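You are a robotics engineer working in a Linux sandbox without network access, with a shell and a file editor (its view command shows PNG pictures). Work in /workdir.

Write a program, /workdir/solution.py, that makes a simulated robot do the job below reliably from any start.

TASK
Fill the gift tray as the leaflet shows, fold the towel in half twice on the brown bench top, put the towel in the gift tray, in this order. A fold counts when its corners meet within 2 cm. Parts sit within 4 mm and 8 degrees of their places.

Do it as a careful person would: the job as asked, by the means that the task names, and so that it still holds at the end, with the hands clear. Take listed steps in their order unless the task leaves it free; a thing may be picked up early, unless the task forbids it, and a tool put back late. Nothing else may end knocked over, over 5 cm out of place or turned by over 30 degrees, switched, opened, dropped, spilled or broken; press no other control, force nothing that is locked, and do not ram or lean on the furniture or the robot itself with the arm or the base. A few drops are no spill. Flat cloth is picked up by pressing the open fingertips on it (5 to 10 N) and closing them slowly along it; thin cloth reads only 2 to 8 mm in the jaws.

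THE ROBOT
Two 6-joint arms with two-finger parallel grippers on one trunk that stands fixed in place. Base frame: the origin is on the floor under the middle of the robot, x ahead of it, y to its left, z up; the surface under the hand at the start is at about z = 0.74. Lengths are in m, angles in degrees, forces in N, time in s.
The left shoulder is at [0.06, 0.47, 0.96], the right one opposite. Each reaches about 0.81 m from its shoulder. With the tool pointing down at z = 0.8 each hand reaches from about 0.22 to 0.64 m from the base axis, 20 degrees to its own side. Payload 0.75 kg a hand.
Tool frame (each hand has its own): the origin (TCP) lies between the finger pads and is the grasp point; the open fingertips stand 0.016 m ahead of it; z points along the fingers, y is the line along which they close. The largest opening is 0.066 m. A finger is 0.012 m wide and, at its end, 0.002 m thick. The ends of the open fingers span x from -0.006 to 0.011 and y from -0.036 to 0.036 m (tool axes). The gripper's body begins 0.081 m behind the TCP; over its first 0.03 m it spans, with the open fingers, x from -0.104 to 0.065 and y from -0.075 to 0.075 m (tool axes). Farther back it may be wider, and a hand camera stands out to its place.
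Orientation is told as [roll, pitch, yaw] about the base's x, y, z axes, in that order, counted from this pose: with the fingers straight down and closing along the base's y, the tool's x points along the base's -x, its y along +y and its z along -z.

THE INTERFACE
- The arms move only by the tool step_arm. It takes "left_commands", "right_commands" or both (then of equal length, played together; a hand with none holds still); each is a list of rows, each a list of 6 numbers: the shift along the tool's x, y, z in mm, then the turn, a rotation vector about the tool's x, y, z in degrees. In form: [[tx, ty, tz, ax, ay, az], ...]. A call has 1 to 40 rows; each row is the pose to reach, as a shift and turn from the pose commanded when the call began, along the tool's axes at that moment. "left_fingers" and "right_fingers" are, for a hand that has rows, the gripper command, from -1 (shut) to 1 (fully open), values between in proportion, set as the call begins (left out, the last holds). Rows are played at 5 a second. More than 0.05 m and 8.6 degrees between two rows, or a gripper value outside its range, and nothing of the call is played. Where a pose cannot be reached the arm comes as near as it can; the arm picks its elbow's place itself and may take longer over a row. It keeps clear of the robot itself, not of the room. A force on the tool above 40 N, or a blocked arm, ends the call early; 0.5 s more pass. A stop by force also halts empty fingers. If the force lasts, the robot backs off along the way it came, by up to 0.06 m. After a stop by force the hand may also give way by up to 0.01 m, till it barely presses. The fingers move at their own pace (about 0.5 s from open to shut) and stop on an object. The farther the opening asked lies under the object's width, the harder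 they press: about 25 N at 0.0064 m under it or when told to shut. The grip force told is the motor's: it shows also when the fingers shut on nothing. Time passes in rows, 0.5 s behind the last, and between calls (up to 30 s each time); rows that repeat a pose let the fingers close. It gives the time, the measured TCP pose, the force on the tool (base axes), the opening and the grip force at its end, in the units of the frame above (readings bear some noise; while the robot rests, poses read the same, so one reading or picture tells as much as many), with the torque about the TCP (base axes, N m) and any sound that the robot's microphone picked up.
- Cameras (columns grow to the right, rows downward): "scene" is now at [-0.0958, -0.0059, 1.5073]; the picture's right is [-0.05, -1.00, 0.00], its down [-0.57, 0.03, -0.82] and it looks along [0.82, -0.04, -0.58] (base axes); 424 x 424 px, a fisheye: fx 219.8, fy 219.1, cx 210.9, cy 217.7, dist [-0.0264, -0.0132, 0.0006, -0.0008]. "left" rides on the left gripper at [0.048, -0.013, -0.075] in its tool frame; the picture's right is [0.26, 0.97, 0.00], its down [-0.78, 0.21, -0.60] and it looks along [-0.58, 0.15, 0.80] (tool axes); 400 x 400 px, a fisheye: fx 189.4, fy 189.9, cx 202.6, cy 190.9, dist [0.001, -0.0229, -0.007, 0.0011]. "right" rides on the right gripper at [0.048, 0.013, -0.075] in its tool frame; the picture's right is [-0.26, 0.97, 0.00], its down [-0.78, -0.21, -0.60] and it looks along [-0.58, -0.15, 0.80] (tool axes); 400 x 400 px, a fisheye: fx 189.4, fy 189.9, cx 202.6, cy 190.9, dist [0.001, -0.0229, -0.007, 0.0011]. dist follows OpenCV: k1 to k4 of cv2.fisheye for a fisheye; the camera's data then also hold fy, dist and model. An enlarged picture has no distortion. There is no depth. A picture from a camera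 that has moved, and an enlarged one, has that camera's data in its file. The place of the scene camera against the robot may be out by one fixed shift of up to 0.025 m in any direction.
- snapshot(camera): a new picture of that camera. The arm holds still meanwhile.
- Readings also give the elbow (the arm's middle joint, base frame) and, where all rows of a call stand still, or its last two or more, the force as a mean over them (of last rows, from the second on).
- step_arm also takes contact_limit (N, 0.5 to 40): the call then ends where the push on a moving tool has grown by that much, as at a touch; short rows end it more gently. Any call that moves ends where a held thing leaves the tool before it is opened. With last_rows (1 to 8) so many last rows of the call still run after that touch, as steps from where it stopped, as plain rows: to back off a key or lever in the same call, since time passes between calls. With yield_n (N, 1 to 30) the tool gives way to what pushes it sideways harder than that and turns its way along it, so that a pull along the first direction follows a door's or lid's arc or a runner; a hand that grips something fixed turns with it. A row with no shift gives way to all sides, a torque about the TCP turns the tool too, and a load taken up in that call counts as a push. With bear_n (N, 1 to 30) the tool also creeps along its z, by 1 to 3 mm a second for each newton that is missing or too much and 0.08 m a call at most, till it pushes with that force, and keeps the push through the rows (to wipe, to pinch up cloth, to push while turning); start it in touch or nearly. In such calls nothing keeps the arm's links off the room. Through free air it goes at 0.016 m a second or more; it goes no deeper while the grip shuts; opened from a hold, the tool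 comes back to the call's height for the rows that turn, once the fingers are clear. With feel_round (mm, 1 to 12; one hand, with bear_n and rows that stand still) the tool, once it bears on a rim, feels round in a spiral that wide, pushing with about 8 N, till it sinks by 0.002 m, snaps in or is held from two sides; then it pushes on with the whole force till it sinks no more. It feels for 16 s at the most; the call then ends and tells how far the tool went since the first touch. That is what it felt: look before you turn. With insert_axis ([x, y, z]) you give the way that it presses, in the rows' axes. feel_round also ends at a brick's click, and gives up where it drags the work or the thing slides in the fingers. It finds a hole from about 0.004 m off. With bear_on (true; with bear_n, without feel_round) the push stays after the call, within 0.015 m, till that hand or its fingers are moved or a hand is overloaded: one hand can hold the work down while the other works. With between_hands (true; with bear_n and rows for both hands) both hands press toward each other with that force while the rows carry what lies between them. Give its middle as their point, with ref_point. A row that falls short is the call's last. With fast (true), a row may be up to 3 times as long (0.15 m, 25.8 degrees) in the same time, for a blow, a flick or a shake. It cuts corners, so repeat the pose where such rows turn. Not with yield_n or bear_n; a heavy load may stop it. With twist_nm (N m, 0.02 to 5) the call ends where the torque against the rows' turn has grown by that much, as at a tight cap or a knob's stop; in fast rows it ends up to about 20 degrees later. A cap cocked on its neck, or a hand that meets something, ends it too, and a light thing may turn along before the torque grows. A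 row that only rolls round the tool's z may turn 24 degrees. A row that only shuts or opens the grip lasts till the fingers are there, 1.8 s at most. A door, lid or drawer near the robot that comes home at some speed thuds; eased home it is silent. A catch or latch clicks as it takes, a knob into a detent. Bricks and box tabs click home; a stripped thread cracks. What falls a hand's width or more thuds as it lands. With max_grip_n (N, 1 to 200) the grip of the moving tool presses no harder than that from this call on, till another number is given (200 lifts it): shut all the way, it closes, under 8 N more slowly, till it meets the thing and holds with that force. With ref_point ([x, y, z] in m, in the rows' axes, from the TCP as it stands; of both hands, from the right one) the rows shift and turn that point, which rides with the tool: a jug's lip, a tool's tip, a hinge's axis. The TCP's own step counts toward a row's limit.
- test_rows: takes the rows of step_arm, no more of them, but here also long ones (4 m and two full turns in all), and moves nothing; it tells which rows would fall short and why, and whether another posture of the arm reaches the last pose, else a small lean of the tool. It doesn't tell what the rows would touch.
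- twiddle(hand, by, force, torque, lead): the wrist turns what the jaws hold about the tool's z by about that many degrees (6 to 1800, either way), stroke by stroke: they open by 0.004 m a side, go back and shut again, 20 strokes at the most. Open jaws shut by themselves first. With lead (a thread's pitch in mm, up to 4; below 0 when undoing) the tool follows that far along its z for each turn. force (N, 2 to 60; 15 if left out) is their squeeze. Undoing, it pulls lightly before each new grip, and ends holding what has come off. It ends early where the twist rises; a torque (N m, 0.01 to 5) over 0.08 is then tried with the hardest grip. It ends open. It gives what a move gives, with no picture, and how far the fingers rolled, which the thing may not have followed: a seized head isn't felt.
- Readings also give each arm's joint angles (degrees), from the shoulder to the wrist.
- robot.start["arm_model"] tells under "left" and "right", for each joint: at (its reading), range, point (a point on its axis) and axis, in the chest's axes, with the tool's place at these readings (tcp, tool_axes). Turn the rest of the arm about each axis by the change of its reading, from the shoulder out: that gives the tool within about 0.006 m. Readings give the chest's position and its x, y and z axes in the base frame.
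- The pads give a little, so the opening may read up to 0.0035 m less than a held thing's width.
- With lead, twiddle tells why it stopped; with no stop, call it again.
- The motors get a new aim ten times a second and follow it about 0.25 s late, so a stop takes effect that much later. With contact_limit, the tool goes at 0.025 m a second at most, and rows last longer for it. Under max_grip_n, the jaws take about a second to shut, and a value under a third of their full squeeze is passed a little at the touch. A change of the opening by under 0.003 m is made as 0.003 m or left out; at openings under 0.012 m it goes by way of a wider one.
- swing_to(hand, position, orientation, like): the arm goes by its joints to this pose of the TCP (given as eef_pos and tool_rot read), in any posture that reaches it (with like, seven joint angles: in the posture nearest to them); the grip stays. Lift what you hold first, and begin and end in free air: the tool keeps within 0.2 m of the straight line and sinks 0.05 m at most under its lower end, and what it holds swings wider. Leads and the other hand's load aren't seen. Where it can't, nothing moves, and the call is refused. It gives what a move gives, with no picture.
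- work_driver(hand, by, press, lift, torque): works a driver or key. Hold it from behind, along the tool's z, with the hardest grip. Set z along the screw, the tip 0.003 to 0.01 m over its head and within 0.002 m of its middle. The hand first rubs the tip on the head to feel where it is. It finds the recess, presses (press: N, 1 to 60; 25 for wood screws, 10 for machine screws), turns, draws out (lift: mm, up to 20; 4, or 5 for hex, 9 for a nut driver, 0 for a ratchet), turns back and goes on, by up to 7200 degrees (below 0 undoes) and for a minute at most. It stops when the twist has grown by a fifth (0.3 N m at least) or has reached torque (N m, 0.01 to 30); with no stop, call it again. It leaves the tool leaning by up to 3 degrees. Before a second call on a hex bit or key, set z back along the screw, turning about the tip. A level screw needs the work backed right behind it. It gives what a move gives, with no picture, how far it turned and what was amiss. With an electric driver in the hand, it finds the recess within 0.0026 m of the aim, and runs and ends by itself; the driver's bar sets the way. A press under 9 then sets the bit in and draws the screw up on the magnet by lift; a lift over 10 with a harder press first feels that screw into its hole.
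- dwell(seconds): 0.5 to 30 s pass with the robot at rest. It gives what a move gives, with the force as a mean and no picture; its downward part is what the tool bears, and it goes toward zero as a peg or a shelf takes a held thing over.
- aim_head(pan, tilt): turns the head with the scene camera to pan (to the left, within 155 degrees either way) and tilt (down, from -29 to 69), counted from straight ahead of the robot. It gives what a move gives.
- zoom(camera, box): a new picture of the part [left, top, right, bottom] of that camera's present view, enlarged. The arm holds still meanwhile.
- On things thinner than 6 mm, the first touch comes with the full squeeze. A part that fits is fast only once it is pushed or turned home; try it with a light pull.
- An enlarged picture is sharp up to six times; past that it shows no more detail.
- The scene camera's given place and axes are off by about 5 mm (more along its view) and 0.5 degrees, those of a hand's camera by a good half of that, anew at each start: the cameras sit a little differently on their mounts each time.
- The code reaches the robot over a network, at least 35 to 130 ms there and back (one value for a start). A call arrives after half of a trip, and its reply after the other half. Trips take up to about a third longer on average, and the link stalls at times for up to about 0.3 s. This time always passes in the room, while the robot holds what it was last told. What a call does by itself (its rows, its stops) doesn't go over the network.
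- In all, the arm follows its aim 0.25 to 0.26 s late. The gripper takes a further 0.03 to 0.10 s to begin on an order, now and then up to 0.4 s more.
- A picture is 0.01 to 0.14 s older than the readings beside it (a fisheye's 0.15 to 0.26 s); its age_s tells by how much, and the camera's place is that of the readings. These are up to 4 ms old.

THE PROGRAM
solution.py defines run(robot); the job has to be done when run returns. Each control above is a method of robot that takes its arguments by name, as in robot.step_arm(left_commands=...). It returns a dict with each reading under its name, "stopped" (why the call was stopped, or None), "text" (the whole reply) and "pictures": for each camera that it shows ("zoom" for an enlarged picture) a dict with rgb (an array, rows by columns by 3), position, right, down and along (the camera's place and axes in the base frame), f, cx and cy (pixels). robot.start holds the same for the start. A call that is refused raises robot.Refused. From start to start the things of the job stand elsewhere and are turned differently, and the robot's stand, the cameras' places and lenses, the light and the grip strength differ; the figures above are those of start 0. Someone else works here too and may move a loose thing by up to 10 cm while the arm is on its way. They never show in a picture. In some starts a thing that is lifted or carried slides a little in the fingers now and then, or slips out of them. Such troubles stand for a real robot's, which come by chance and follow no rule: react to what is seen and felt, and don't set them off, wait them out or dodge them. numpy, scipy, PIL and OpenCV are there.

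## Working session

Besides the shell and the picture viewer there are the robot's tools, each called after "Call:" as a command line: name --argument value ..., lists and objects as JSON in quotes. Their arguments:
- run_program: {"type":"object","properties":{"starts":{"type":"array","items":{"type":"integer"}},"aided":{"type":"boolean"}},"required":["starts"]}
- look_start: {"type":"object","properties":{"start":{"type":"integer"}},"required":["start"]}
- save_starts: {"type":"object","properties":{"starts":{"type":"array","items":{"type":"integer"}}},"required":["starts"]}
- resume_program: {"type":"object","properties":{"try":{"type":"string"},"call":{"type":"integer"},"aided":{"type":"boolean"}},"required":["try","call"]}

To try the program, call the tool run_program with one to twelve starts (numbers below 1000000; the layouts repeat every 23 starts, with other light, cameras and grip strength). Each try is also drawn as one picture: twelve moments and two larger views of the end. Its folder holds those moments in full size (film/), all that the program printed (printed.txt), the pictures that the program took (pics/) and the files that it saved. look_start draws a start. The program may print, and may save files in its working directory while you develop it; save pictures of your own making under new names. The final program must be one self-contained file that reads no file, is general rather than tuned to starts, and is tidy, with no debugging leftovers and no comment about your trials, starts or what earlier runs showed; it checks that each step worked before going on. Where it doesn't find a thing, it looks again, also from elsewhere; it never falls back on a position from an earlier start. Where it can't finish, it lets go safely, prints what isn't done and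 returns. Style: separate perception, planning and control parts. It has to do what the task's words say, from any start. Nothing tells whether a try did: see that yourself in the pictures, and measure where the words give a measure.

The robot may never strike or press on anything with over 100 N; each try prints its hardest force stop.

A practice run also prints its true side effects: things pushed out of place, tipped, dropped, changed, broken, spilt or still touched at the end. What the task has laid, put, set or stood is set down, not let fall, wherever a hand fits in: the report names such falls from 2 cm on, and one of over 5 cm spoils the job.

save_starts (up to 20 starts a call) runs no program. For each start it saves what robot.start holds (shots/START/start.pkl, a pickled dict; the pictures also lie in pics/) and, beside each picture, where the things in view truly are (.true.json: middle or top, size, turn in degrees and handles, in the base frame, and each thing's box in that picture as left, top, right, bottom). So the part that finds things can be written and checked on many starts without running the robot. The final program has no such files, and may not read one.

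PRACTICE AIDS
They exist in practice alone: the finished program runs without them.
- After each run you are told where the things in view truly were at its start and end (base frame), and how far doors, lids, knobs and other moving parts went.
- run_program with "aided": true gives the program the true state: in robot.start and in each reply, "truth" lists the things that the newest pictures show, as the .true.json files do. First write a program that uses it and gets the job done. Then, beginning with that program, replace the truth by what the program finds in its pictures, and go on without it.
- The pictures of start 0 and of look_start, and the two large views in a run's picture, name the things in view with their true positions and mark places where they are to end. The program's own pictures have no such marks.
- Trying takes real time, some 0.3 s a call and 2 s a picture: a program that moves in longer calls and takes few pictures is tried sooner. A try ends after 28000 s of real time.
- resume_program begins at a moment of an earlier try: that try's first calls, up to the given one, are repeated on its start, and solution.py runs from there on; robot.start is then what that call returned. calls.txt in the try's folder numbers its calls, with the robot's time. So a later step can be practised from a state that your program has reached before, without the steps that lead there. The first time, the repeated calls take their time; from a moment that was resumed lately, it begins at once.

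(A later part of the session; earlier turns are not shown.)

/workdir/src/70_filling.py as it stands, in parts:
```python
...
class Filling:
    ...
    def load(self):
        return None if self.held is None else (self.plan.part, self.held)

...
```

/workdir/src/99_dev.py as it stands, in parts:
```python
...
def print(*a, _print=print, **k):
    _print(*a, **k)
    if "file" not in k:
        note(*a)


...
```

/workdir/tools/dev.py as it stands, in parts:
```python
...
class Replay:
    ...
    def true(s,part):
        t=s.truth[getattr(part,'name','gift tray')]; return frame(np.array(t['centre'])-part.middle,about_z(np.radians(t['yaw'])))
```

```bash
cd /workdir && cat src/70_filling.py src/90_run.py src/98_resume.py src/99_dev.py; cat runs/013_start2/printed.txt | tail -20
```

```text
# ======================================================================================
# The job: surveying the bench and filling the tray
# ======================================================================================

def persist(work, recover, patience):
    """Does the work; after each setback, up to `patience` times, it recovers and goes on."""
    for attempt in range(patience + 1):
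        try:
            if attempt:
                recover()
            return work()
        except Setback as setback:
            print(f"Setback: {setback}.")
            reason = str(setback)
    raise Defeat(reason)


class Workplace:
    """The robot at its bench: finds its bearings and moves its arms about safely."""

    HEAD = {"pan": 0.0, "tilt": 50.0}

    def __init__(self, robot):
        self.robot = robot
        self.calibration = Calibration({
            hand: inverse(read_pose(robot.start, hand)) @ reported_pose(robot.start["pictures"][hand])
            for hand in HANDS})
        self.room = Room(self.calibration)
        self.arms = Arms(robot, self.calibration)
        self.eyes = Eyes(robot, self.arms, self.room)

    def route(self, hand, pose, opening=None, load=None):
        """Rows to a tool pose. `load` is a part and its pose in the tool's frame."""
        shape = gripper_points(round(max(opening or 0.0, self.arms.opening(hand)), 3))
        if load:
            shape = np.vstack([shape, scattered(apply(load[1], load[0].cloud[::5]), 0.012)])
        rows = plan_travel(self.room, hand, self.arms.joints(hand),
                           self.calibration.joints(hand, pose), shape, load[:1] if load else ())
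        if rows is None:
            raise Setback(f"there is no clear way for the {hand} hand")
        return rows

    def travel(self, hand, pose, opening=None, load=None):
        self.arms.follow({hand: self.route(hand, pose, opening, load)},
                         {} if opening is None else {hand: opening})

    def back_off(self, hand):
        """Lifts a hand that is low down, as far as it can go straight up."""
        tool = self.arms.tool(hand)
        for lift in np.arange(BENCH_Z + 0.2 - tool[2, 3], 0.01, -0.02):
            if self.room.reach(hand, shifted(tool, lift * UP)) > 0.0:
                self.arms.line(hand, shifted(tool, lift * UP), 0.015)
                return

    def parking(self, hand, load):
        """Where a hand waits; with a load, it keeps its slant."""
        if load is None:
            return PARKED[hand]
        axes = self.arms.tool(hand)[:3, :3]
        poses = [frame(PARKED[hand][:3, 3] + [0.1, 0.0, -0.06], about_z(turn) @ axes)
                 for turn in np.radians(np.arange(0, 360, 15))]
        return max(poses, key=lambda pose: self.room.reach(hand, pose))

    def park(self, *hands):
        """Takes the hands out of the scene camera's way."""
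        paths = {hand: self.route(hand, PARKED[hand]) for hand in hands
                 if self.arms.miss(hand, PARKED[hand]) > 0.03}
        if paths:
            self.arms.follow(paths)

    def survey(self):
        """Finds the tray, the leaflet and the parts, and calibrates the arms on the tray."""
        for hand in HANDS:
            self.arms.swing(hand, PARKED[hand])
        self.park(*HANDS)
        self.robot.aim_head(**self.HEAD)
        for _ in range(3):
            view, fit = self.eyes.find_tray()
            self.calibration.restart(self.room.poses[TRAY])
            self.calibration.add("scene", view, fit)
            self.find_things(PARTS)
            counts = [self.show_tray_to(hand) for hand in ("right", "left")]
            self.eyes.find_tray()
            moved = difference(self.room.poses[TRAY], self.calibration.tray)
            note("survey", counts, moved * 1000)
            if counts[0] >= 3 and counts[1] >= 2 and np.linalg.norm(moved[[0, 1, 5]] * [1, 1, 0.2]) < 0.005:
                self.find_things(PARTS)
                return
        raise Setback("the cameras do not agree on where the gift tray is")

    def show_tray_to(self, hand):
        """Calibrates an arm by views of the tray. Returns how many of them were of use."""
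        count = 0
        self.room.poses[TRAY] = self.calibration.tray
        for pose in plan_tray_views(self.room, hand, self.calibration.tray):
            self.travel(hand, pose, FULL_OPENING)
            view = self.eyes.past_parts(self.eyes.glance(hand))
            fit = sight_tray([view], self.calibration.tray, 0.012, 0.03 if count else 0.06)
            note("sight", hand, fit and (fit.matched, fit.expected, fit.values * 1000))
            if fit is not None:
                self.calibration.add(hand, view, fit)
                count += 1
        self.park(hand)
        return count

    def find_things(self, parts):
        """Finds the leaflet and these parts with the scene camera. Returns the parts not found."""
        view = self.eyes.glance("scene")
        self.eyes.bench_edge, leaflet = spot_bench_edge(view), spot_leaflet(view)
        if leaflet is not None:
            self.room.poses[LEAFLET] = leaflet
        spots = self.eyes.bench_spots(0.004)
        for x, y in ((0.48, -0.06), (0.42, 0.25), (0.40, -0.42), (0.65, 0.0)):
            if parts:
                middle = np.array([x, y, BENCH_Z])
                view = self.eyes.close_up("scene", middle + box_corners([-0.24, -0.23, 0], [0.24, 0.23, 0.08]))
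                parts = self.eyes.find_parts(view, parts,
                                             spots[np.abs(spots - middle).max(1) < 0.28])
        return parts


class Filling:
    """Puts the parts in their pockets, in the leaflet's order."""

    DEPTH = TRAY.POCKET_TOP - TRAY.FLOOR

    def __init__(self, place):
        self.place, self.room, self.arms, self.eyes = place, place.room, place.arms, place.eyes
        self.waiting = list(PARTS)
        self.plan = self.held = None

    def run(self):
        persist(self.work, self.recover, 10)

    def work(self):
        while self.waiting:
            if self.held is None:
                self.choose()
                self.take()
            if self.plan.final:
                self.insert()
                self.waiting.remove(self.plan.part)
            else:
                self.stand()

    def recover(self):
        """Backs off after a setback and finds out where everything is now."""
        if self.plan:
            part, hand = self.plan.part, self.plan.hand
            if self.held is not None and not self.holds():
                self.held = None
            self.place.back_off(hand)
            self.place.travel(hand, self.place.parking(hand, self.load), load=self.load)
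        self.eyes.find_tray()
        view = self.eyes.close_up("scene", self.eyes.around(TRAY, 0.06))
        free = [part for part in PARTS if self.held is None or part is not self.plan.part]
        seated = [part for part in PARTS if part not in self.waiting]
        for part in free:
            self.room.poses[part] = self.room.poses[TRAY] @ TRAY.seat(part)
            if part in self.waiting:
                del self.room.poses[part]
        missing = self.place.find_things([part for part in free if part not in seated])
        for part in missing:
            if self.eyes.is_seated(view, part):
                self.room.poses[part] = self.room.poses[TRAY] @ TRAY.seat(part)
                self.waiting.remove(part)
            else:
                raise Defeat(f"the {part.name} is not to be found")
        if self.held is not None:
            self.plan = plan_delivery(self.room, self.plan, self.eyes.free_spots())
            if self.plan is None:
                raise Defeat("there is no place to put down what the hand holds")

    @property
    def load(self):
        return None if self.held is None else (self.plan.part, self.held)

    def holds(self):
        width = grip_width(self.plan.part, inverse(self.held))
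        return abs(self.arms.opening(self.plan.hand) - width) < 0.009

    def choose(self):
        self.plan = plan_next(self.room, self.waiting, self.eyes.free_spots())
        if self.plan is None:
            raise Setback(f"the {self.waiting[0].name} is out of reach")
        note("PLAN", self.plan.part.name, self.plan.hand, self.plan.final, self.plan.cost, np.degrees(np.arccos(-self.plan.grip[2, 2])))
        self.place.park(*(hand for hand in HANDS if hand != self.plan.hand))

    def take(self):
        part, hand, grip = self.plan.part, self.plan.hand, self.plan.grip
        known = self.room.poses[part]
        rise = hover_height(part, known, known @ grip)
        self.place.travel(hand, shifted(known @ grip, rise * UP), open_for(part, grip, TAKING[0]))
        pose = self.eyes.follow_part(self.eyes.glance(hand), part)
        if pose is None:
            raise Setback(f"the {part.name} is not where it was")
        check(part, pose)
        self.arms.sink(hand, pose @ grip, (rise - 0.015, 0.016, 0.006, 0.0))
        if self.arms.miss(hand, pose @ grip) > 0.008:
            raise Setback(f"something is in the way to the {part.name}")
        self.arms.grip({hand: 0.0}, 5)
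        tool = self.arms.tool(hand)
        self.held = gripped(part, inverse(pose) @ tool)
        note("width", self.arms.opening(hand), grip_width(part, inverse(self.held)))
        if not self.holds():
            self.held = None
            self.arms.grip({hand: open_for(part, grip, TAKING[0])})
            raise Setback(f"the jaws missed the {part.name}")
        del self.room.poses[part]
        self.arms.line(hand, shifted(tool, rise * UP), 0.015)
        self.measure_held(self.eyes.glance(hand), False)

    def measure_held(self, view, measured=True):
        part, hand = self.plan.part, self.plan.hand
        held = self.eyes.held_pose(view, hand, part, self.held, measured) if self.holds() else None
        if held is None:
            raise Setback(f"the {part.name} is not in the hand as it was")
        self.held = held
        check(part, self.arms.tool(hand) @ held)

    def stand(self):
        part, hand, goal = self.plan.part, self.plan.hand, self.plan.goal
        self.place.travel(hand, shifted(goal, 0.045 * UP) @ inverse(self.held), load=self.load)
        self.measure_held(self.eyes.glance(hand))
        tool = goal @ inverse(self.held)
        self.arms.sink(hand, tool, (0.028, 0.016, 0.009))
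        if self.arms.feel_down(hand, tool, (0.003, -0.002, -0.006, -0.010)) > 0.012:
            raise Setback(f"something is in the way of the {part.name}")
        self.release(goal, TAKING[0] / 2)
        if self.eyes.follow_part(self.eyes.glance(hand), part) is None:
            raise Setback(f"the {part.name} does not stand where it was put")
        check(part, self.room.poses[part])

    def release(self, pose, play):
        """Lets go of the part, which stands at `pose`, and lifts the hand."""
        part, hand, tool = self.plan.part, self.plan.hand, self.arms.tool(self.plan.hand)
        check_seat(part)
        self.arms.grip({hand: min(FULL_OPENING, self.arms.opening(hand) + 2 * play + 0.002)}, 4)
        self.held, self.room.poses[part] = None, pose
        self.arms.line(hand, shifted(tool, hover_height(part, pose, tool) * UP), 0.012)

    def sight_pocket(self, pocket):
        """Looks at the held part and the tray. Returns the pose that the part is to have."""
        part, hand = self.plan.part, self.plan.hand
        view = self.eyes.glance(hand)
        self.measure_held(view)
        tray = self.eyes.follow_tray(view.without(placed(part, self.arms.tool(hand) @ self.held), 0.02))
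        if tray is None:
            raise Setback("the gift tray is not where it was")
        return tray @ pocket

    def insert(self):
        part, hand, seat = self.plan.part, self.plan.hand, self.plan.goal
        pocket = inverse(self.room.poses[TRAY]) @ seat
        self.place.travel(hand, shifted(seat, 0.075 * UP) @ inverse(self.held), load=self.load)
        seat = self.sight_pocket(pocket)
        for _ in range(2):
            self.arms.sink(hand, seat @ inverse(self.held), self.DEPTH + np.array([0.03, 0.017]))
            tool = self.sight_pocket(pocket) @ inverse(self.held)
            self.arms.sink(hand, tool, self.DEPTH + np.array([0.010, 0.007, 0.005]), 0.001)
            check_seat(part)
            if self.arms.feel_down(hand, tool, (0.019, 0.013, 0.004, -0.002, -0.006, -0.010)) < 0.011:
                break
        else:
            self.plan = dataclasses.replace(self.plan, final=False)
            raise Setback(f"the {part.name} meets the rim of its pocket")
        self.release(self.room.poses[TRAY] @ pocket, RELEASING[0])
        if self.eyes.is_seated(self.eyes.glance(hand), part) is False:
            raise Setback(f"the {part.name} does not sit in its pocket")
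        check_seat(part)


def run(robot):
    place = Workplace(robot)
    place.survey()
    check_all(place)
    Filling(place).run()
    place.park(*HANDS)
    place.eyes.glance("scene")


import base64, pickle
RESUME = pickle.loads(base64.b64decode('gASVTCcAAAAAAAB9lChHQHUYAAAAAABHP9GX9itq59VHP+PaURnOB19HP/D7fpD/lySHlIaUfZQojAZlcnJvcnOUfZQojARsZWZ0lIwWbnVtcHkuX2NvcmUubXVsdGlhcnJheZSMDF9yZWNvbnN0cnVjdJSTlIwFbnVtcHmUjAduZGFycmF5lJOUSwCFlEMBYpSHlFKUKEsBSw+FlGgKjAVkdHlwZZSTlIwCZjiUiYiHlFKUKEsDjAE8lE5OTkr/////Sv////9LAHSUYolDeFqyTmaAsWq/YsdWHXepYT8uWIJhB3lmP0ywrFTbznE/vfE/nsIOZ7+4zqWElmugP57jCXz0bEW/W9plATR2Q79dLI6LkdFcP6ImBjrUmkA/rWFKAvIAQz9irTgJP/Vfv9Ph8YlSrG2/w9dyHh7DZL8WbmMgHfI7v5R0lGKMBXJpZ2h0lGgJaAxLAIWUaA6HlFKUKEsBSw+FlGgWiUN4OnepFnrnkT8avSbsaC84PwNyIx0KRHM/AtPuXmBXs7+KP4nX5cpgvwIKeAHwmJC/hngL9h/4L7+w/zyZHlNgP+cGmNBqUEg/V9pcsFP0Xz/6nP3uryJQP3qABTA5ZWu/G0XsLO2KYT8Q1JkLrJRwv/pf/J32Uy6/lHSUYowFc2NlbmWUaAloDEsAhZRoDoeUUpQoSwFLBoWUaBaJQzCnUUGFhRR+P8cymtwIb4I/E5LFtMZEcj9FYgxxLCEzvyPvm8OFp2a/izwcVksIEr+UdJRijAR0cmF5lGgJaAxLAIWUaA6HlFKUKEsBSwOFlGgWiUMYReKZNuCbjj/QwKfQOKV1P3oFYEmpZme/lHSUYnWMBHJvb22UfZQoaCloCWgMSwCFlGgOh5RSlChLAUsESwSGlGgWiUOAT1hOF54Oc78DITNN6f/vvwAAAAAAAAAAWDG7y1PV3D8DITNN6f/vP09YTheeDnO/AAAAAAAAAADB5PV2OnrSvwAAAAAAAAAAAAAAAAAAAAAAAAAAAADwP65H4XoUruc/AAAAAAAAAAAAAAAAAAAAAAAAAAAAAAAAAAAAAAAA8D+UdJRijAdsZWFmbGV0lGgJaAxLAIWUaA6HlFKUKEsBSwRLBIaUaBaJQ4DyK5Hx4O7tP8Ds1Vm8abi/KD6elx7K1T/f9NJY723lPwwAuZ/U8LY/IumiSKra7z9qHBcvErOgPyIaEUrioM+/9QuKdKjj1b8AAAAAAAAAABwtUkL2Ee4/rkfhehSu5z8AAAAAAAAAAAAAAAAAAAAAAAAAAAAAAAAAAAAAAADwP5R0lGKMD3NoYW1wb28gYmFyIGJveJRoCWgMSwCFlGgOh5RSlChLAUsESwSGlGgWiUOA1QXSXqW7fr+SuIT3xP/vvwAAAAAAAAAAweOoomGJ4D+SuIT3xP/vP9UF0l6lu36/AAAAAAAAAAD+35Z97BLYvwAAAAAAAAAAAAAAAAAAAAAAAAAAAADwPwIrhxbZzuc/AAAAAAAAAAAAAAAAAAAAAAAAAAAAAAAAAAAAAAAA8D+UdJRijA1oYWlyIG1hc2sgamFylGgJaAxLAIWUaA6HlFKUKEsBSwRLBIaUaBaJQ4DVBdJepbt+v5K4hPfE/++/AAAAAAAAAABmMCz4k1biP5K4hPfE/+8/1QXSXqW7fr8AAAAAAAAAAPCHW7IADNi/AAAAAAAAAAAAAAAAAAAAAAAAAAAAAPA/AiuHFtnO5z8AAAAAAAAAAAAAAAAAAAAAAAAAAAAAAAAAAAAAAADwP5R0lGKMDGhhaXIgdGllIGJveJRoCWgMSwCFlGgOh5RSlChLAUsESwSGlGgWiUOA1QXSXqW7fr+SuIT3xP/vvwAAAAAAAAAAftBeHigI2z+SuIT3xP/vP9UF0l6lu36/AAAAAAAAAABQ9E5Qhx7YvwAAAAAAAAAAAAAAAAAAAAAAAAAAAADwPwIrhxbZzuc/AAAAAAAAAAAAAAAAAAAAAAAAAAAAAAAAAAAAAAAA8D+UdJRijA9oYWlyIG9pbCBib3R0bGWUaAloDEsAhZRoDoeUUpQoSwFLBEsEhpRoFolDgNUF0l6lu36/kriE98T/778AAAAAAAAAAMKeC5pEBd4/kriE98T/7z/VBdJepbt+vwAAAAAAA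AAAIAIvo8kY2L8AAAAAAAAAAAAAAAAAAAAAAAAAAAAA8D8CK4cW2c7nPwAAAAAAAAAAAAAAAAAAAAAAAAAAAAAAAAAAAAAAAPA/lHSUYowQaGFpciBtaXN0IGJvdHRsZZRoCWgMSwCFlGgOh5RSlChLAUsESwSGlGgWiUOA1QXSXqW7fr+SuIT3xP/vvwAAAAAAAAAAQW0iZ8oZ2D+SuIT3xP/vP9UF0l6lu36/AAAAAAAAAAD0VJyqKCTYvwAAAAAAAAAAAAAAAAAAAAAAAAAAAADwPwIrhxbZzuc/AAAAAAAAAAAAAAAAAAAAAAAAAAAAAAAAAAAAAAAA8D+UdJRijBJjb25kaXRpb25lciBib3R0bGWUaAloDEsAhZRoDoeUUpQoSwFLBEsEhpRoFolDgEZp28GBu+Y/86Ns8ZqF5j8AAAAAAAAAAPM9EoE0wNQ/86Ns8ZqF5r9FadvBgbvmPwAAAAAAAAAAlb2DtKkl2L8AAAAAAAAAAAAAAAAAAAAAAAAAAAAA8D8CK4cW2c7nPwAAAAAAAAAAAAAAAAAAAAAAAAAAAAAAAAAAAAAAAPA/lHSUYnWMBm1vdW50c5R9lCiMBGxlZnSUaAloDEsAhZRoDoeUUpQoSwFLBEsEhpRoE4wCZjiUiYiHlFKUKEsDaBdOTk5K/////0r/////SwB0lGKJQ4Dr540PuGrQP+5DE28tyOi/8N5qyJGB4r+o/p0GGOioP9iOvqXj7e4/4lSMCDlwyj/LPy2yhXjDPzATToQYOYq/yFoXQt/9Wj9/h+I0siLjv2tIaX/upek/AHoI9wYzs78AAAAAAAAAAAAAAAAAAAAAAAAAAAAAAAAAAAAAAADwP5R0lGKMBXJpZ2h0lGgJaAxLAIWUaA6HlFKUKEsBSwRLBIaUaHKJQ4B6iiF+4GfQv83Qdx7szui/gwYhtCd54r8Q/Bk7A6moP3wZiApH7u4/zy0KRexVyr+P05DJOpLDvyDwgIBu64k/xPds/HlCL7+oUef+Nxzjv23jgdrFquk/0KDzufEQs78AAAAAAAAAAAAAAAAAAAAAAAAAAAAAAAAAAAAAAADwP5R0lGJ1jAhiYWxhbmNlc5R9lCiMBXNjZW5llGgJaAxLAIWUaA6HlFKUKEsBSwOFlGgTjAJmNJSJiIeUUpQoSwNoF05OTkr/////Sv////9LAHSUYolDDE3m0EI//cJC73+mQpR0lGKMBXJpZ2h0lGgJaAxLAIWUaA6HlFKUKEsBSwOFlGiGiUMMZgwHQ9sy4EJ62LdClHSUYowEbGVmdJRoCWgMSwCFlGgOh5RSlChLAUsDhZRoholDDHKDLEOVZQtDYOffQpR0lGJ1jARjYWxslEu8jAdjb21tYW5klE6MBWV4dHJhlE51R0B6+ZmZmZmaRz/RbwBo24usRz/j5prULDyfRz/xA0bcXWOIh5SGlH2UKGgEfZQojARsZWZ0lGgJaAxLAIWUaA6HlFKUKEsBSw+FlGgTjAJmOJSJiIeUUpQoSwNoF05OTkr/////Sv////9LAHSUYolDeEWaDNPTI3q/puS1GUhB7r78ZvEDix5ZPw5uauUNfZY/jRixPRpJkD/I0ncUb2hhPzYe0sKtW2Q/NIE5mwsxTj8Vxu9ULEw0P/E/o+DNgVc/STqUPmEGUL97S0WAihk6v/hSbaGvQGK/yaA77FBcWL/RPpam1aoQP5R0lGKMBXJpZ2h0lGgJaAxLAIWUaA6HlFKUKEsBSw+FlGimiUN4+3T33rKTbr8fRs6QRC1mvxXIrzguVEc/1XNXKOiHlj+8HYYp5XSWP1dFcCvdvaC/kM730djcaT/rQ0vFuHFbv3yguBRsNjC/Pve5oltbXb9dBzLlwmRTPy7sNjuhcky/aGaPbfavZ79M2WxWaVtYv8a7k2k6s0K/lHSUYowFc2NlbmWUaAloDEsAhZRoDoeUUpQoSwFLBoWUaKaJQzCx+6dDN4KTv+Z9M5moSnQ/v8i0VEy6iz+MUvSTk+hzvztSQVf5Uls/KPMgi4oNPb+UdJRijAR0cmF5lGgJaAxLAIWUaA6HlFKUKEsBSwOFlGimiUMYZgAAgnbAgb/ku+zfelB5v9x+YeZGIlC/lHSUYnVoMH2UKGi4aAloDEsAhZRoDoeUUpQoSwFLBEsEhpRopolDgH10RoU45e8/x1M5cLqutL8AAAAAAAAAAN/XepZUY+A/x1M5cLqutD99dEaFOOXvPwAAAAAAAAAAJhOIxp4g078AAAAAAAAAAAAAAAAAAAAAAAAAAAAA8D+uR+F6FK7nPwAAAAAAAAAAAAAAAAAAAAAAAAAAAAAAAAAAAAAAAPA/lHSUYowHbGVhZmxldJRoCWgMSwCFlGgOh5RSlChLAUsESwSGlGimiUOAI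hsD7RDk7T8E/CjBtem7P9fl3KM/wtU/jos2auu05z8O/CNcxTq6vz32554oz+8/YPO2GPQXo79KIIUJCobFv/ULinSo49W/AAAAAAAAAAAcLVJC9hHuP65H4XoUruc/AAAAAAAAAAAAAAAAAAAAAAAAAAAAAAAAAAAAAAAA8D+UdJRijA9zaGFtcG9vIGJhciBib3iUaAloDEsAhZRoDoeUUpQoSwFLBEsEhpRopolDgAa2qnrK4+8/cwxriQE6tb8AAAAAAAAAAFiVyw3OnNs/cwxriQE6tT8Gtqp6yuPvPwAAAAAAAAAAu5VbMeK4178AAAAAAAAAAAAAAAAAAAAAAAAAAAAA8D8CK4cW2c7nPwAAAAAAAAAAAAAAAAAAAAAAAAAAAAAAAAAAAAAAAPA/lHSUYowNaGFpciBtYXNrIGphcpRoCWgMSwCFlGgOh5RSlChLAUsESwSGlGimiUOABraqesrj7z9zDGuJATq1vwAAAAAAAAAAyvFD3Unp2z9zDGuJATq1Pwa2qnrK4+8/AAAAAAAAAAA0x2BdIFDbvwAAAAAAAAAAAAAAAAAAAAAAAAAAAADwPwIrhxbZzuc/AAAAAAAAAAAAAAAAAAAAAAAAAAAAAAAAAAAAAAAA8D+UdJRijAxoYWlyIHRpZSBib3iUaAloDEsAhZRoDoeUUpQoSwFLBEsEhpRopolDgAa2qnrK4+8/cwxriQE6tb8AAAAAAAAAAMKMlfaPHNs/cwxriQE6tT8Gtqp6yuPvPwAAAAAAAAAAb4d+UY+z0b8AAAAAAAAAAAAAAAAAAAAAAAAAAAAA8D8CK4cW2c7nPwAAAAAAAAAAAAAAAAAAAAAAAAAAAAAAAAAAAAAAAPA/lHSUYowPaGFpciBvaWwgYm90dGxllGgJaAxLAIWUaA6HlFKUKEsBSwRLBIaUaKaJQ4AGtqp6yuPvP3MMa4kBOrW/AAAAAAAAAABdAtAeAVzbP3MMa4kBOrU/Braqesrj7z8AAAAAAAAAAJwsOdMOrtS/AAAAAAAAAAAAAAAAAAAAAAAAAAAAAPA/AiuHFtnO5z8AAAAAAAAAAAAAAAAAAAAAAAAAAAAAAAAAAAAAAADwP5R0lGKMEGhhaXIgbWlzdCBib3R0bGWUaAloDEsAhZRoDoeUUpQoSwFLBEsEhpRopolDgAa2qnrK4+8/cwxriQE6tb8AAAAAAAAAAMvkCM5X3to/cwxriQE6tT8Gtqp6yuPvPwAAAAAAAAAA1L51X4OPzb8AAAAAAAAAAAAAAAAAAAAAAAAAAAAA8D8CK4cW2c7nPwAAAAAAAAAAAAAAAAAAAAAAAAAAAAAAAAAAAAAAAPA/lHSUYowSY29uZGl0aW9uZXIgYm90dGxllGgJaAxLAIWUaA6HlFKUKEsBSwRLBIaUaKaJQ4B/dEaFOOXvP8dTOXC6rrS/AAAAAAAAAAD4nmkY34HaP8hTOXC6rrQ/fXRGhTjl7z8AAAAAAAAAADjy+hcTAMe/AAAAAAAAAAAAAAAAAAAAAAAAAAAAAPA/AiuHFtnO5z8AAAAAAAAAAAAAAAAAAAAAAAAAAAAAAAAAAAAAAADwP5R0lGJ1aGl9lChoa2gJaAxLAIWUaA6HlFKUKEsBSwRLBIaUaHKJQ4By3f2Lg0bQP/iI9nYGz+i/uim3o2OA4r9AtqU9eoqoPxo8M4au8u4/2k98lKgiyj/wduoLXmfDP+gk2CniKou/5ehT9rlLQT/AQq5feyDjv6fyj2+Yp+k/aGTcjC09s78AAAAAAAAAAAAAAAAAAAAAAAAAAAAAAAAAAAAAAADwP5R0lGJodmgJaAxLAIWUaA6HlFKUKEsBSwRLBIaUaHKJQ4BWl1Wp63XQv8Api8Hcyei/Mus0sdJ84r+oWju+i3eoP5uN8EVp7O4/R7ExwAJayr/Hst3uvbvDv4Av4vb+yIo/JM29tP27Pz+s4hjBbSLjv7ODY88kpuk/0AcqwcgTs78AAAAAAAAAAAAAAAAAAAAAAAAAAAAAAAAAAAAAAADwP5R0lGJ1aH19lCiMBXNjZW5llGgJaAxLAIWUaA6HlFKUKEsBSwOFlGiGiUMMgpzdQjsss0JKFoxClHSUYowFcmlnaHSUaAloDEsAhZRoDoeUUpQoSwFLA4WUaIaJQwysigFD/iXPQuzHn0KUdJRijARsZWZ0lGgJaAxLAIWUaA6HlFKUKEsBSwOFlGiGiUMMwGIfQ7jjAkPgy9BClHSUYnVomEvlaJlOaJpOdUdAf1szMzMzM0c/0aNuLrHEM0c/4752yLQ5WEc/8PYraufVZ4eUhpR9lChoBH2UKIwEbGVmdJRoCWgMSwCFlGgOh5RSlChLAUsPhZRoE4wCZjiUiYiHlFKUKEsDaBdOTk5K/////0r//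///SwB0lGKJQ3hIoUSfLOh4P2IoUFZSsGK/t+XTgHYWYD9ffoX94DWMv/hc0ik7EIS/hDjr2f0slz8gkzKuP5c6v/+9Hj2axV8/JBB5i0XdTT9OTVUL2l4ZvyMrUuIiaUS/rEwzHQaEar9TDBu5rRNVvyd4uS899Ei/4+TQJVlFIb+UdJRijAVyaWdodJRoCWgMSwCFlGgOh5RSlChLAUsPhZRqJQEAAIlDeFLVsD+cY3W/9XVFplUIb7+HbLPhJ+13P2Hq4ESCc5I/oVp7lQ40l79LplhJs3mvP7YE5x89Vki/1xLlRtdFWb/+wZ5qfO0Tv0y1o557oVU/ykvAaXgFUr/WvybQMohCv8DP6H7ODl4/YYFC5HkzcL+5RMUs4R1LP5R0lGKMBXNjZW5llGgJaAxLAIWUaA6HlFKUKEsBSwaFlGolAQAAiUMwbPDdzSHPh7+8rBEZdsiFvxUr6faKyYA/jvjOniozYb8R0qm/5Jokv9Xr/JUp+ki/lHSUYowEdHJheZRoCWgMSwCFlGgOh5RSlChLAUsDhZRqJQEAAIlDGBTJpMmWA2u/F14Hlj/zkL/V9oLDJV1TP5R0lGJ1aDB9lChqNwEAAGgJaAxLAIWUaA6HlFKUKEsBSwRLBIaUaiUBAACJQ4AqsHSGBSPAv9ooieGjvu8/AAAAAAAAAABgLxy6sZfgP9ooieGjvu+/KrB0hgUjwL8AAAAAAAAAAHyHThd169a/AAAAAAAAAAAAAAAAAAAAAAAAAAAAAPA/rkfhehSu5z8AAAAAAAAAAAAAAAAAAAAAAAAAAAAAAAAAAAAAAADwP5R0lGKMB2xlYWZsZXSUaAloDEsAhZRoDoeUUpQoSwFLBEsEhpRqJQEAAIlDgEGamwVK7u0/Roc1/ueduL9ImvC6sMnVP130a3pmGeg/T5N90tohtz/feButCdrvPzv+LvvB1qA/fwAC+wnh0L/1C4p0qOPVvwAAAAAAAAAAHC1SQvYR7j+uR+F6FK7nPwAAAAAAAAAAAAAAAAAAAAAAAAAAAAAAAAAAAAAAAPA/lHSUYowPc2hhbXBvbyBiYXIgYm94lGgJaAxLAIWUaA6HlFKUKEsBSwRLBIaUaiUBAACJQ4CnzXYkEHPAv+n1NXgSvO8/AAAAAAAAAABFcEFvBcPdP+n1NXgSvO+/ps12JBBzwL8AAAAAAAAAAPow/Rz7wtC/AAAAAAAAAAAAAAAAAAAAAAAAAAAAAPA/AiuHFtnO5z8AAAAAAAAAAAAAAAAAAAAAAAAAAAAAAAAAAAAAAADwP5R0lGKMDWhhaXIgbWFzayBqYXKUaAloDEsAhZRoDoeUUpQoSwFLBEsEhpRqJQEAAIlDgKfNdiQQc8C/6fU1eBK87z8AAAAAAAAAAIhyNi5AMNo/6fU1eBK877+mzXYkEHPAvwAAAAAAAAAAR2MognBM0L8AAAAAAAAAAAAAAAAAAAAAAAAAAAAA8D8CK4cW2c7nPwAAAAAAAAAAAAAAAAAAAAAAAAAAAAAAAAAAAAAAAPA/lHSUYowMaGFpciB0aWUgYm94lGgJaAxLAIWUaA6HlFKUKEsBSwRLBIaUaiUBAACJQ4CnzXYkEHPAv+n1NXgSvO8/AAAAAAAAAACpXF9LbODhP+n1NXgSvO+/ps12JBBzwL8AAAAAAAAAAOv3+Dq+idG/AAAAAAAAAAAAAAAAAAAAAAAAAAAAAPA/AiuHFtnO5z8AAAAAAAAAAAAAAAAAAAAAAAAAAAAAAAAAAAAAAADwP5R0lGKMD2hhaXIgb2lsIGJvdHRsZZRoCWgMSwCFlGgOh5RSlChLAUsESwSGlGolAQAAiUOAp812JBBzwL/p9TV4ErzvPwAAAAAAAAAAw6QYYwdl4D/p9TV4Erzvv6bNdiQQc8C/AAAAAAAAAACaswkuaifRvwAAAAAAAAAAAAAAAAAAAAAAAAAAAADwPwIrhxbZzuc/AAAAAAAAAAAAAAAAAAAAAAAAAAAAAAAAAAAAAAAA8D+UdJRijBBoYWlyIG1pc3QgYm90dGxllGgJaAxLAIWUaA6HlFKUKEsBSwRLBIaUaiUBAACJQ4CnzXYkEHPAv+n1NXgSvO8/AAAAAAAAAADoMWBqgVTjP+n1NXgSvO+/ps12JBBzwL8AAAAAAAAAAFq3miot6tG/AAAAAAAAAAAAAAAAAAAAAAAAAAAAAPA/AiuHFtnO5z8AAAAAAAAAAAAAAAAAAAAAAAAAAAAAAAAAAAAAAADwP5R0lGKMEmNvbmRpdGlvbmVyIGJvdHRsZZRoCWgMSwCFlGgOh5RSlChLAUsESwSGlGolAQAAiUOA2Wjexn956T9rP6hltl3jPwAAAAAAAAAAzIDn1jj45D9qP6hltl3jv9ho3sZ/eek/AAAAA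AAAAABAfJZy3lrSvwAAAAAAAAAAAAAAAAAAAAAAAAAAAADwPwIrhxbZzuc/AAAAAAAAAAAAAAAAAAAAAAAAAAAAAAAAAAAAAAAA8D+UdJRidWhpfZQoaGtoCWgMSwCFlGgOh5RSlChLAUsESwSGlGhyiUOAQ6DojMtv0D+I3xT3INfov+6Nl65ZbOK/4HwfysB2qD9DLi74Oe3uP0v5kCWmbMo/5gZr8yuOwz9YfaobgBmLv9zWDWnC+zA/5s6K3JQP47/+27m0KbTpP6DUlPcgMLO/AAAAAAAAAAAAAAAAAAAAAAAAAAAAAAAAAAAAAAAA8D+UdJRiaHZoCWgMSwCFlGgOh5RSlChLAUsESwSGlGhyiUOAsgkCiF9k0L9nwPVBLtTov4CK4SzdcuK/8Hvo9ZiFqD9+hQTUve7uP5basZ/nSMq/jK+hS/6Xw7+Qlo6PEKOKP4KP8umhHDk/NxCXq4EW479Mxg2DBa/pP0B91MtG/7K/AAAAAAAAAAAAAAAAAAAAAAAAAAAAAAAAAAAAAAAA8D+UdJRidWh9fZQojAVzY2VuZZRoCWgMSwCFlGgOh5RSlChLAUsDhZRoholDDC3npELoqI9CTBJvQpR0lGKMBXJpZ2h0lGgJaAxLAIWUaA6HlFKUKEsBSwOFlGiGiUMM9mQJQ0M63ELwQ69ClHSUYowEbGVmdJRoCWgMSwCFlGgOh5RSlChLAUsDhZRoholDDKH4BEP+7N1CZuq2QpR0lGJ1aJhNKQFomU5omk51R0B4VMzMzMzNRz/R6eGwiaAnRz/jzGPxQSBcRz/w987ZFocrh5SGlH2UKGgEfZQojARsZWZ0lGgJaAxLAIWUaA6HlFKUKEsBSw+FlGgTjAJmOJSJiIeUUpQoSwNoF05OTkr/////Sv////9LAHSUYolDeLO30uBNgHE/7zkcJ9Rcdj8OKRw6BBJbP9cq4zEfOpa/7OSbBguAhz8CYx7AWHCwP1u0Ufs6GTQ/wf9dHoSCQr//KmHLd6jivpatwhgg5mA/3EoNZNOrNb8HvI/GNyZHP0BEzFqoiUq/NNnnXnNmcL+Y1UFxzDNGv5R0lGKMBXJpZ2h0lGgJaAxLAIWUaA6HlFKUKEsBSw+FlGqkAQAAiUN4/VDceaV2Zz/RbwX6OipEv0xQkXSMKFc/JqFN0kvBmb8B0G95ry6rP0SQoU0u5KY/25yEe12Jez9LbkHd9mldP8QnWkYNHkK/aceXot1sVr8X0dEOVeBWP/mkHge/VW4/9MbYcoQAaL9wa4xix+Ffv62Hk21Y/Sg/lHSUYowFc2NlbmWUaAloDEsAhZRoDoeUUpQoSwFLBoWUaqQBAACJQzAPqgbGzymOvyQNKMMYypA/SlFdOhQKXT8bxe37/FQrvz1LVqSnS2A/mrwV6PHvV7+UdJRijAR0cmF5lGgJaAxLAIWUaA6HlFKUKEsBSwOFlGqkAQAAiUMYgeqMY6PtkL/dMQV5R4mOP+Ljpxv/31C/lHSUYnVoMH2UKGq2AQAAaAloDEsAhZRoDoeUUpQoSwFLBEsEhpRqpAEAAIlDgH5AxZQhWaK/8nE68rz6778AAAAAAAAAAJAnYJcjQt8/8nE68rz67z9+QMWUIVmivwAAAAAAAAAAiAbB5hEV178AAAAAAAAAAAAAAAAAAAAAAAAAAAAA8D+uR+F6FK7nPwAAAAAAAAAAAAAAAAAAAAAAAAAAAAAAAAAAAAAAAPA/lHSUYowHbGVhZmxldJRoCWgMSwCFlGgOh5RSlChLAUsESwSGlGqkAQAAiUOAoaYl5Iy77T/UPsFp/h/Dv49glWrBpNU/v0ix0Hfa5j85QOSvuvjBP8XQmO4KpO8/S1WGLx0qqj/g6CNJlsXRv/ULinSo49W/AAAAAAAAAAAcLVJC9hHuP65H4XoUruc/AAAAAAAAAAAAAAAAAAAAAAAAAAAAAAAAAAAAAAAA8D+UdJRijA9zaGFtcG9vIGJhciBib3iUaAloDEsAhZRoDoeUUpQoSwFLBEsEhpRqpAEAAIlDgBkFZlCEE6C/9Gyh9vX7778AAAAAAAAAAJmal25S3uE/82yh9vX77z8ZBWZQhBOgvwAAAAAAAAAAwA+YET+x3L8AAAAAAAAAAAAAAAAAAAAAAAAAAAAA8D8CK4cW2c7nPwAAAAAAAAAAAAAAAAAAAAAAAAAAAAAAAAAAAAAAAPA/lHSUYowNaGFpciBtYXNrIGphcpRoCWgMSwCFlGgOh5RSlChLAUsESwSGlGqkAQAAiUOAGQVmUIQToL/0bKH29fvvvwAAAAAAAAAAADqT302r4z/zbKH29fvvPxkFZlCEE6C/AAAAAAAAAAA8hraNSJTcvwAAAAAAAAAAAAAAAAAAAAAAAAAAAADwPwIrhxbZz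uc/AAAAAAAAAAAAAAAAAAAAAAAAAAAAAAAAAAAAAAAA8D+UdJRijAxoYWlyIHRpZSBib3iUaAloDEsAhZRoDoeUUpQoSwFLBEsEhpRqpAEAAIlDgBkFZlCEE6C/9Gyh9vX7778AAAAAAAAAAEgJ4srBst0/82yh9vX77z8ZBWZQhBOgvwAAAAAAAAAAbh3XOM/h3L8AAAAAAAAAAAAAAAAAAAAAAAAAAAAA8D8CK4cW2c7nPwAAAAAAAAAAAAAAAAAAAAAAAAAAAAAAAAAAAAAAAPA/lHSUYowPaGFpciBvaWwgYm90dGxllGgJaAxLAIWUaA6HlFKUKEsBSwRLBIaUaqQBAACJQ4AZBWZQhBOgv/Rsofb1+++/AAAAAAAAAADl4uqawVfgP/Nsofb1++8/GQVmUIQToL8AAAAAAAAAAGDJX/7Iydy/AAAAAAAAAAAAAAAAAAAAAAAAAAAAAPA/AiuHFtnO5z8AAAAAAAAAAAAAAAAAAAAAAAAAAAAAAAAAAAAAAADwP5R0lGKMEGhhaXIgbWlzdCBib3R0bGWUaAloDEsAhZRoDoeUUpQoSwFLBEsEhpRqpAEAAIlDgBkFZlCEE6C/9Gyh9vX7778AAAAAAAAAAP2gFmO9xNo/82yh9vX77z8ZBWZQhBOgvwAAAAAAAAAAeXxs7F753L8AAAAAAAAAAAAAAAAAAAAAAAAAAAAA8D8CK4cW2c7nPwAAAAAAAAAAAAAAAAAAAAAAAAAAAAAAAAAAAAAAAPA/lHSUYowSY29uZGl0aW9uZXIgYm90dGxllGgJaAxLAIWUaA6HlFKUKEsBSwRLBIaUaqQBAACJQ4BsQMWUIVmiP/RxOvK8+u8/AAAAAAAAAABxE0W9SVvXP/FxOvK8+u+/bEDFlCFZoj8AAAAAAAAAAFDC3J5TAN2/AAAAAAAAAAAAAAAAAAAAAAAAAAAAAPA/AiuHFtnO5z8AAAAAAAAAAAAAAAAAAAAAAAAAAAAAAAAAAAAAAADwP5R0lGJ1aGl9lChoa2gJaAxLAIWUaA6HlFKUKEsBSwRLBIaUaHKJQ4DNLQ3kG1zQP1cxmhZ21ui/8bO6vaBx4r9Q22hMNPSoPxshm/nR7+4/3tGFSAoeyj+OaYhh+bXDP7CYknnGi4u/fZ/S1tV4X79Qdd+BNxfjvxZtQ7p5ruk/MOjbFO09s78AAAAAAAAAAAAAAAAAAAAAAAAAAAAAAAAAAAAAAADwP5R0lGJodmgJaAxLAIWUaA6HlFKUKEsBSwRLBIaUaHKJQ4CvNeJpn2nQv79S2jZl0ui/ZONhchl04r+wvzINUIaoP5nYyDkI7u4/4cqhD598yr9986xn/2PDv6CGDY2K5Ik/eiHXW5XaXb9SljQkXBTjv+dXM6KZsOk/wOY0h9sas78AAAAAAAAAAAAAAAAAAAAAAAAAAAAAAAAAAAAAAADwP5R0lGJ1aH19lCiMBXNjZW5llGgJaAxLAIWUaA6HlFKUKEsBSwOFlGiGiUMMbD7QQpTjrELMZIJClHSUYowFcmlnaHSUaAloDEsAhZRoDoeUUpQoSwFLA4WUaIaJQwweH/BCyPXGQiFBmkKUdJRijARsZWZ0lGgJaAxLAIWUaA6HlFKUKEsBSwOFlGiGiUMMzGgdQyIqAENHz8RClHSUYnVomEvVaJlOaJpOdXUu'))
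< truncated lines 286-314 >
..., thing.middle) - apply(pose, thing.middle)) * 1000,
             "" if getattr(thing, "round", False) else round(np.degrees(wrap(yaw_of(t[0]) - yaw_of(pose), np.pi)), 1), "tilt", t[1])


def check_seat(part):
    t, tr = true_of(part), true_of(TRAY)
    if t and tr:
        d = inverse(tr[0] @ TRAY.seat(part)) @ t[0]
        note("   true in seat", part.name, d[:3, 3] * 1000, "" if part.round else round(np.degrees(wrap(yaw_of(d), np.pi)), 1), "tilt", t[1])


def check_all(place):
    for k, v in place.calibration.errors.items():
        note("calib", k, np.r_[np.degrees(v[:6]), v[6:12] * 1000, np.degrees(v[12:])] if len(v) > 6 else v * 1000)
    for thing, pose in place.room.poses.items():
        if thing is not LEAFLET:
            check(thing, pose)


class Logged:
    def __init__(self, robot):
        self.robot, self.start, self.Refused = robot, robot.start, robot.Refused
        self.keep("start", {}, robot.start)

    def keep(self, name, kw, r):
        DEV["t"] = r.get("time_s", DEV["t"])
        for t in r.get("truth") or []:
            if "centre" in t:
                DEV["truth"][t["name"]] = t
        r = dict(r)
        r["pictures"] = {c: {**p, "rgb": cv2.imencode(".png", np.asarray(p["rgb"]))[1]} for c, p in r.get("pictures", {}).items()}
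        if DEV.get("place"):
            r["errors"] = {k: v.copy() for k, v in DEV["place"].calibration.errors.items()}
            r["command"] = {k: v.copy() for k, v in DEV["place"].arms.command.items()}
            r["room"] = {getattr(k, "name", "tray"): v.copy() for k, v in DEV["place"].room.poses.items()}
        DEV["log"].append((name, kw, r))

    def __getattr__(self, name):
        def call(**kw):
            r = getattr(self.robot, name)(**kw)
            self.keep(name, copy.deepcopy(kw), r)
            return r
        return call


_init = Workplace.__init__


def _logged_init(self, robot):
    _init(self, robot)
    DEV["place"] = self


Workplace.__init__ = _logged_init
_run = run


def resumed(robot):
    state = RESUME[min(RESUME, key=lambda k: abs(k[0] - robot.start["time_s"]) + 1000 * np.abs(np.subtract(k[1], robot.start["left_eef_pos"])).sum())]
    DEV["log"][0][2]["base"] = state
    robot.start = {**robot.start, "pictures": {c: robot.snapshot(camera=c)["pictures"][c] for c in ("scene", *HANDS)}}
    place = Workplace(robot)
    place.calibration.mounts, place.calibration.errors = state["mounts"], state["errors"]
    named = {"tray": TRAY, **{p.name: p for p in (*PARTS, LEAFLET)}}
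    place.room.poses = {named[k]: v for k, v in state["room"].items() if k in named}
    place.eyes.balances = dict(state["balances"])
    place.eyes.bench_edge = spot_bench_edge(place.eyes.glance("scene"))
    return place


def run(robot):
    t0 = time.time()
    try:
        if robot.start["time_s"] > 1:
            experiment(resumed(Logged(robot)))
        else:
            _run(Logged(robot))
    except Exception:
        print(traceback.format_exc()[-420:])
    finally:
        note("real", time.time() - t0, "cpu", time.process_time())
        pickle.dump(DEV["log"], open("log.pkl", "wb"))
^^^^^^^^^^^^^^^
                for hand, path in paths.items()}, openings or {})
                ^^^^^^^^^^^^^^^^^^^^^^^^^^^^^^^^^^^^^^^^^^^^^^^^^
  File "solution.py", line 1381, in _play
    raise Setback(f"the arm {trouble}")
<run_path>.Setback: the arm stopped in row 12 (right hand): the force on the tool passed its limit at 40 N (the readings are from after the stop); the commanded pose is now the measured one
```

```bash
cd /workdir && sed -n 1,32p src/99_dev.py && cat tools/mkres.py build.sh && python3 - <<'E'
import json,glob,numpy as np
for s in range(23):
    f=glob.glob(f'shots/{s}/pics/*scene*.true.json')[0]
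    T=json.load(open(f))
    T=T if isinstance(T,list) else T.get('things',T)
    d={t['name']:t for t in T}
    parts=[(round(t['centre'][0],2),round(t['centre'][1],2)) for n,t in d.items() if 'centre' in t and any(k in n for k in('box','jar','bottle')) and t['centre'][1]>-0.17]
    tr=[t for n,t in d.items() if 'tray' in n][0]
    c=np.array(d['towel']['own_corners'])[:,:2].round(2).tolist()
    print(s,'tray',np.round(tr['centre'][:2],2),round(tr.get('turn',0) or 0),'c1',c[0],'c4',c[3],parts)
E
```

```text
# ---- development only ----
import pickle, traceback, time, zlib
np.set_printoptions(precision=1, suppress=True, linewidth=170)
DEV = {"log": [], "t": 0.0, "truth": {}}


def note(*a):
    print("[%d %.0fs]" % (len(DEV["log"]) - 1, DEV["t"]), *[round(float(x), 4) if isinstance(x, (float, np.floating)) else x for x in a], file=DEV.setdefault("file", None) or DEV.__setitem__("file", open("notes.txt", "w")) or DEV["file"], flush=True)


def print(*a, _print=print, **k):
    _print(*a, **k)
    if "file" not in k:
        note(*a)


def true_of(thing):
    t = DEV["truth"].get(getattr(thing, "name", "gift tray"))
    if t is None:
        return None
    return frame(np.array(t["centre"]) - thing.middle, about_z(np.radians(t["yaw"]))), t.get("tilt")


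def check(thing, pose):
    t = true_of(thing)
    if t:
        note("   truth-est", getattr(thing, "name", "tray"), (apply(t[0], thing.middle) - apply(pose, thing.middle)) * 1000,
             "" if getattr(thing, "round", False) else round(np.degrees(wrap(yaw_of(t[0]) - yaw_of(pose), np.pi)), 1), "tilt", t[1])


# mkres.py run:call ... -> src/98_resume.py with the program's state at these calls
import sys,pickle,base64,zlib
exec(open('/workdir/tools/dev.py').read())
S={}
for a in sys.argv[1:]:
    run,call=a.split(':'); L=pickle.load(open(f'/workdir/runs/{run}/log.pkl','rb'))
    base=L[0][2].get('base')
    i=int(call)-(base['call'] if base else 0); r={}
    for e in L[:i+1]: r.update(e[2])
    mounts=base['mounts'] if base else {h:inverse(read_pose(L[0][2],h))@reported_pose(L[0][2]['pictures'][h]) for h in HANDS}
    if base: bal=base['balances']
    else: R=Replay(run); bal=R.bal
    S[(r['time_s'],tuple(r['left_eef_pos']))]=dict(errors=r['errors'],room=r['room'],mounts=mounts,balances=bal,call=int(call),command=r.get('command'),extra=r.get('extra'))
open('/workdir/src/98_resume.py','w').write('\n\nimport base64, pickle\nRESUME = pickle.loads(base64.b64decode(%r))\n'%base64.b64encode(pickle.dumps(S)).decode())
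print(list(S))
cd /workdir && cat src/*.py "$@" > solution.py && python3 -c "import solution" && wc -l solution.pyTraceback (most recent call last):
  File "<stdin>", line 10, in <module>
KeyError: 'centre'
```

```bash
cd /workdir && python3 - <<'E'
import json,glob,numpy as np
for s in range(23):
    f=glob.glob(f'shots/{s}/pics/*scene*.true.json')[0]
    T=json.load(open(f))
    T=T if isinstance(T,list) else T.get('things',T)
    d={t['name']:t for t in T}
    if s==0: print(d['towel'], list(d))
    parts=[(round(t['centre'][0],2),round(t['centre'][1],2)) for n,t in d.items() if 'centre' in t and any(k in n for k in('box','jar','bottle')) and t['centre'][1]>-0.17]
    tr=d['gift tray']
    c=np.array(d['towel']['own_corners'])[:,:2].round(2).tolist()
    print(s,'tray',np.round(tr['centre'][:2],2),round(tr.get('yaw',0) or 0),'c1',c[0],'c4',c[3],parts)
E
```

```text
{'name': 'towel', 'centre': [0.405, 0.247, 0.758], 'corners': [[0.282, 0.316, 0.754], [0.341, 0.088, 0.743], [0.572, 0.179, 0.743], [0.469, 0.309, 0.743]], 'top_z': 0.808, 'own_corners': [[0.282, 0.316, 0.754], [0.403, 0.266, 0.743], [0.572, 0.179, 0.743], [0.341, 0.088, 0.743]], 'lies_open': 0.37, 'box': [112, 268, 178, 328]} ['gift tray', 'hair mask jar', 'shampoo bar box', 'hair oil bottle', 'hair tie box', 'hair mist bottle', 'conditioner bottle', 'towel', 'brown bench top']Traceback (most recent call last):
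  File "<stdin>", line 11, in <module>
KeyError: 'centre'
```

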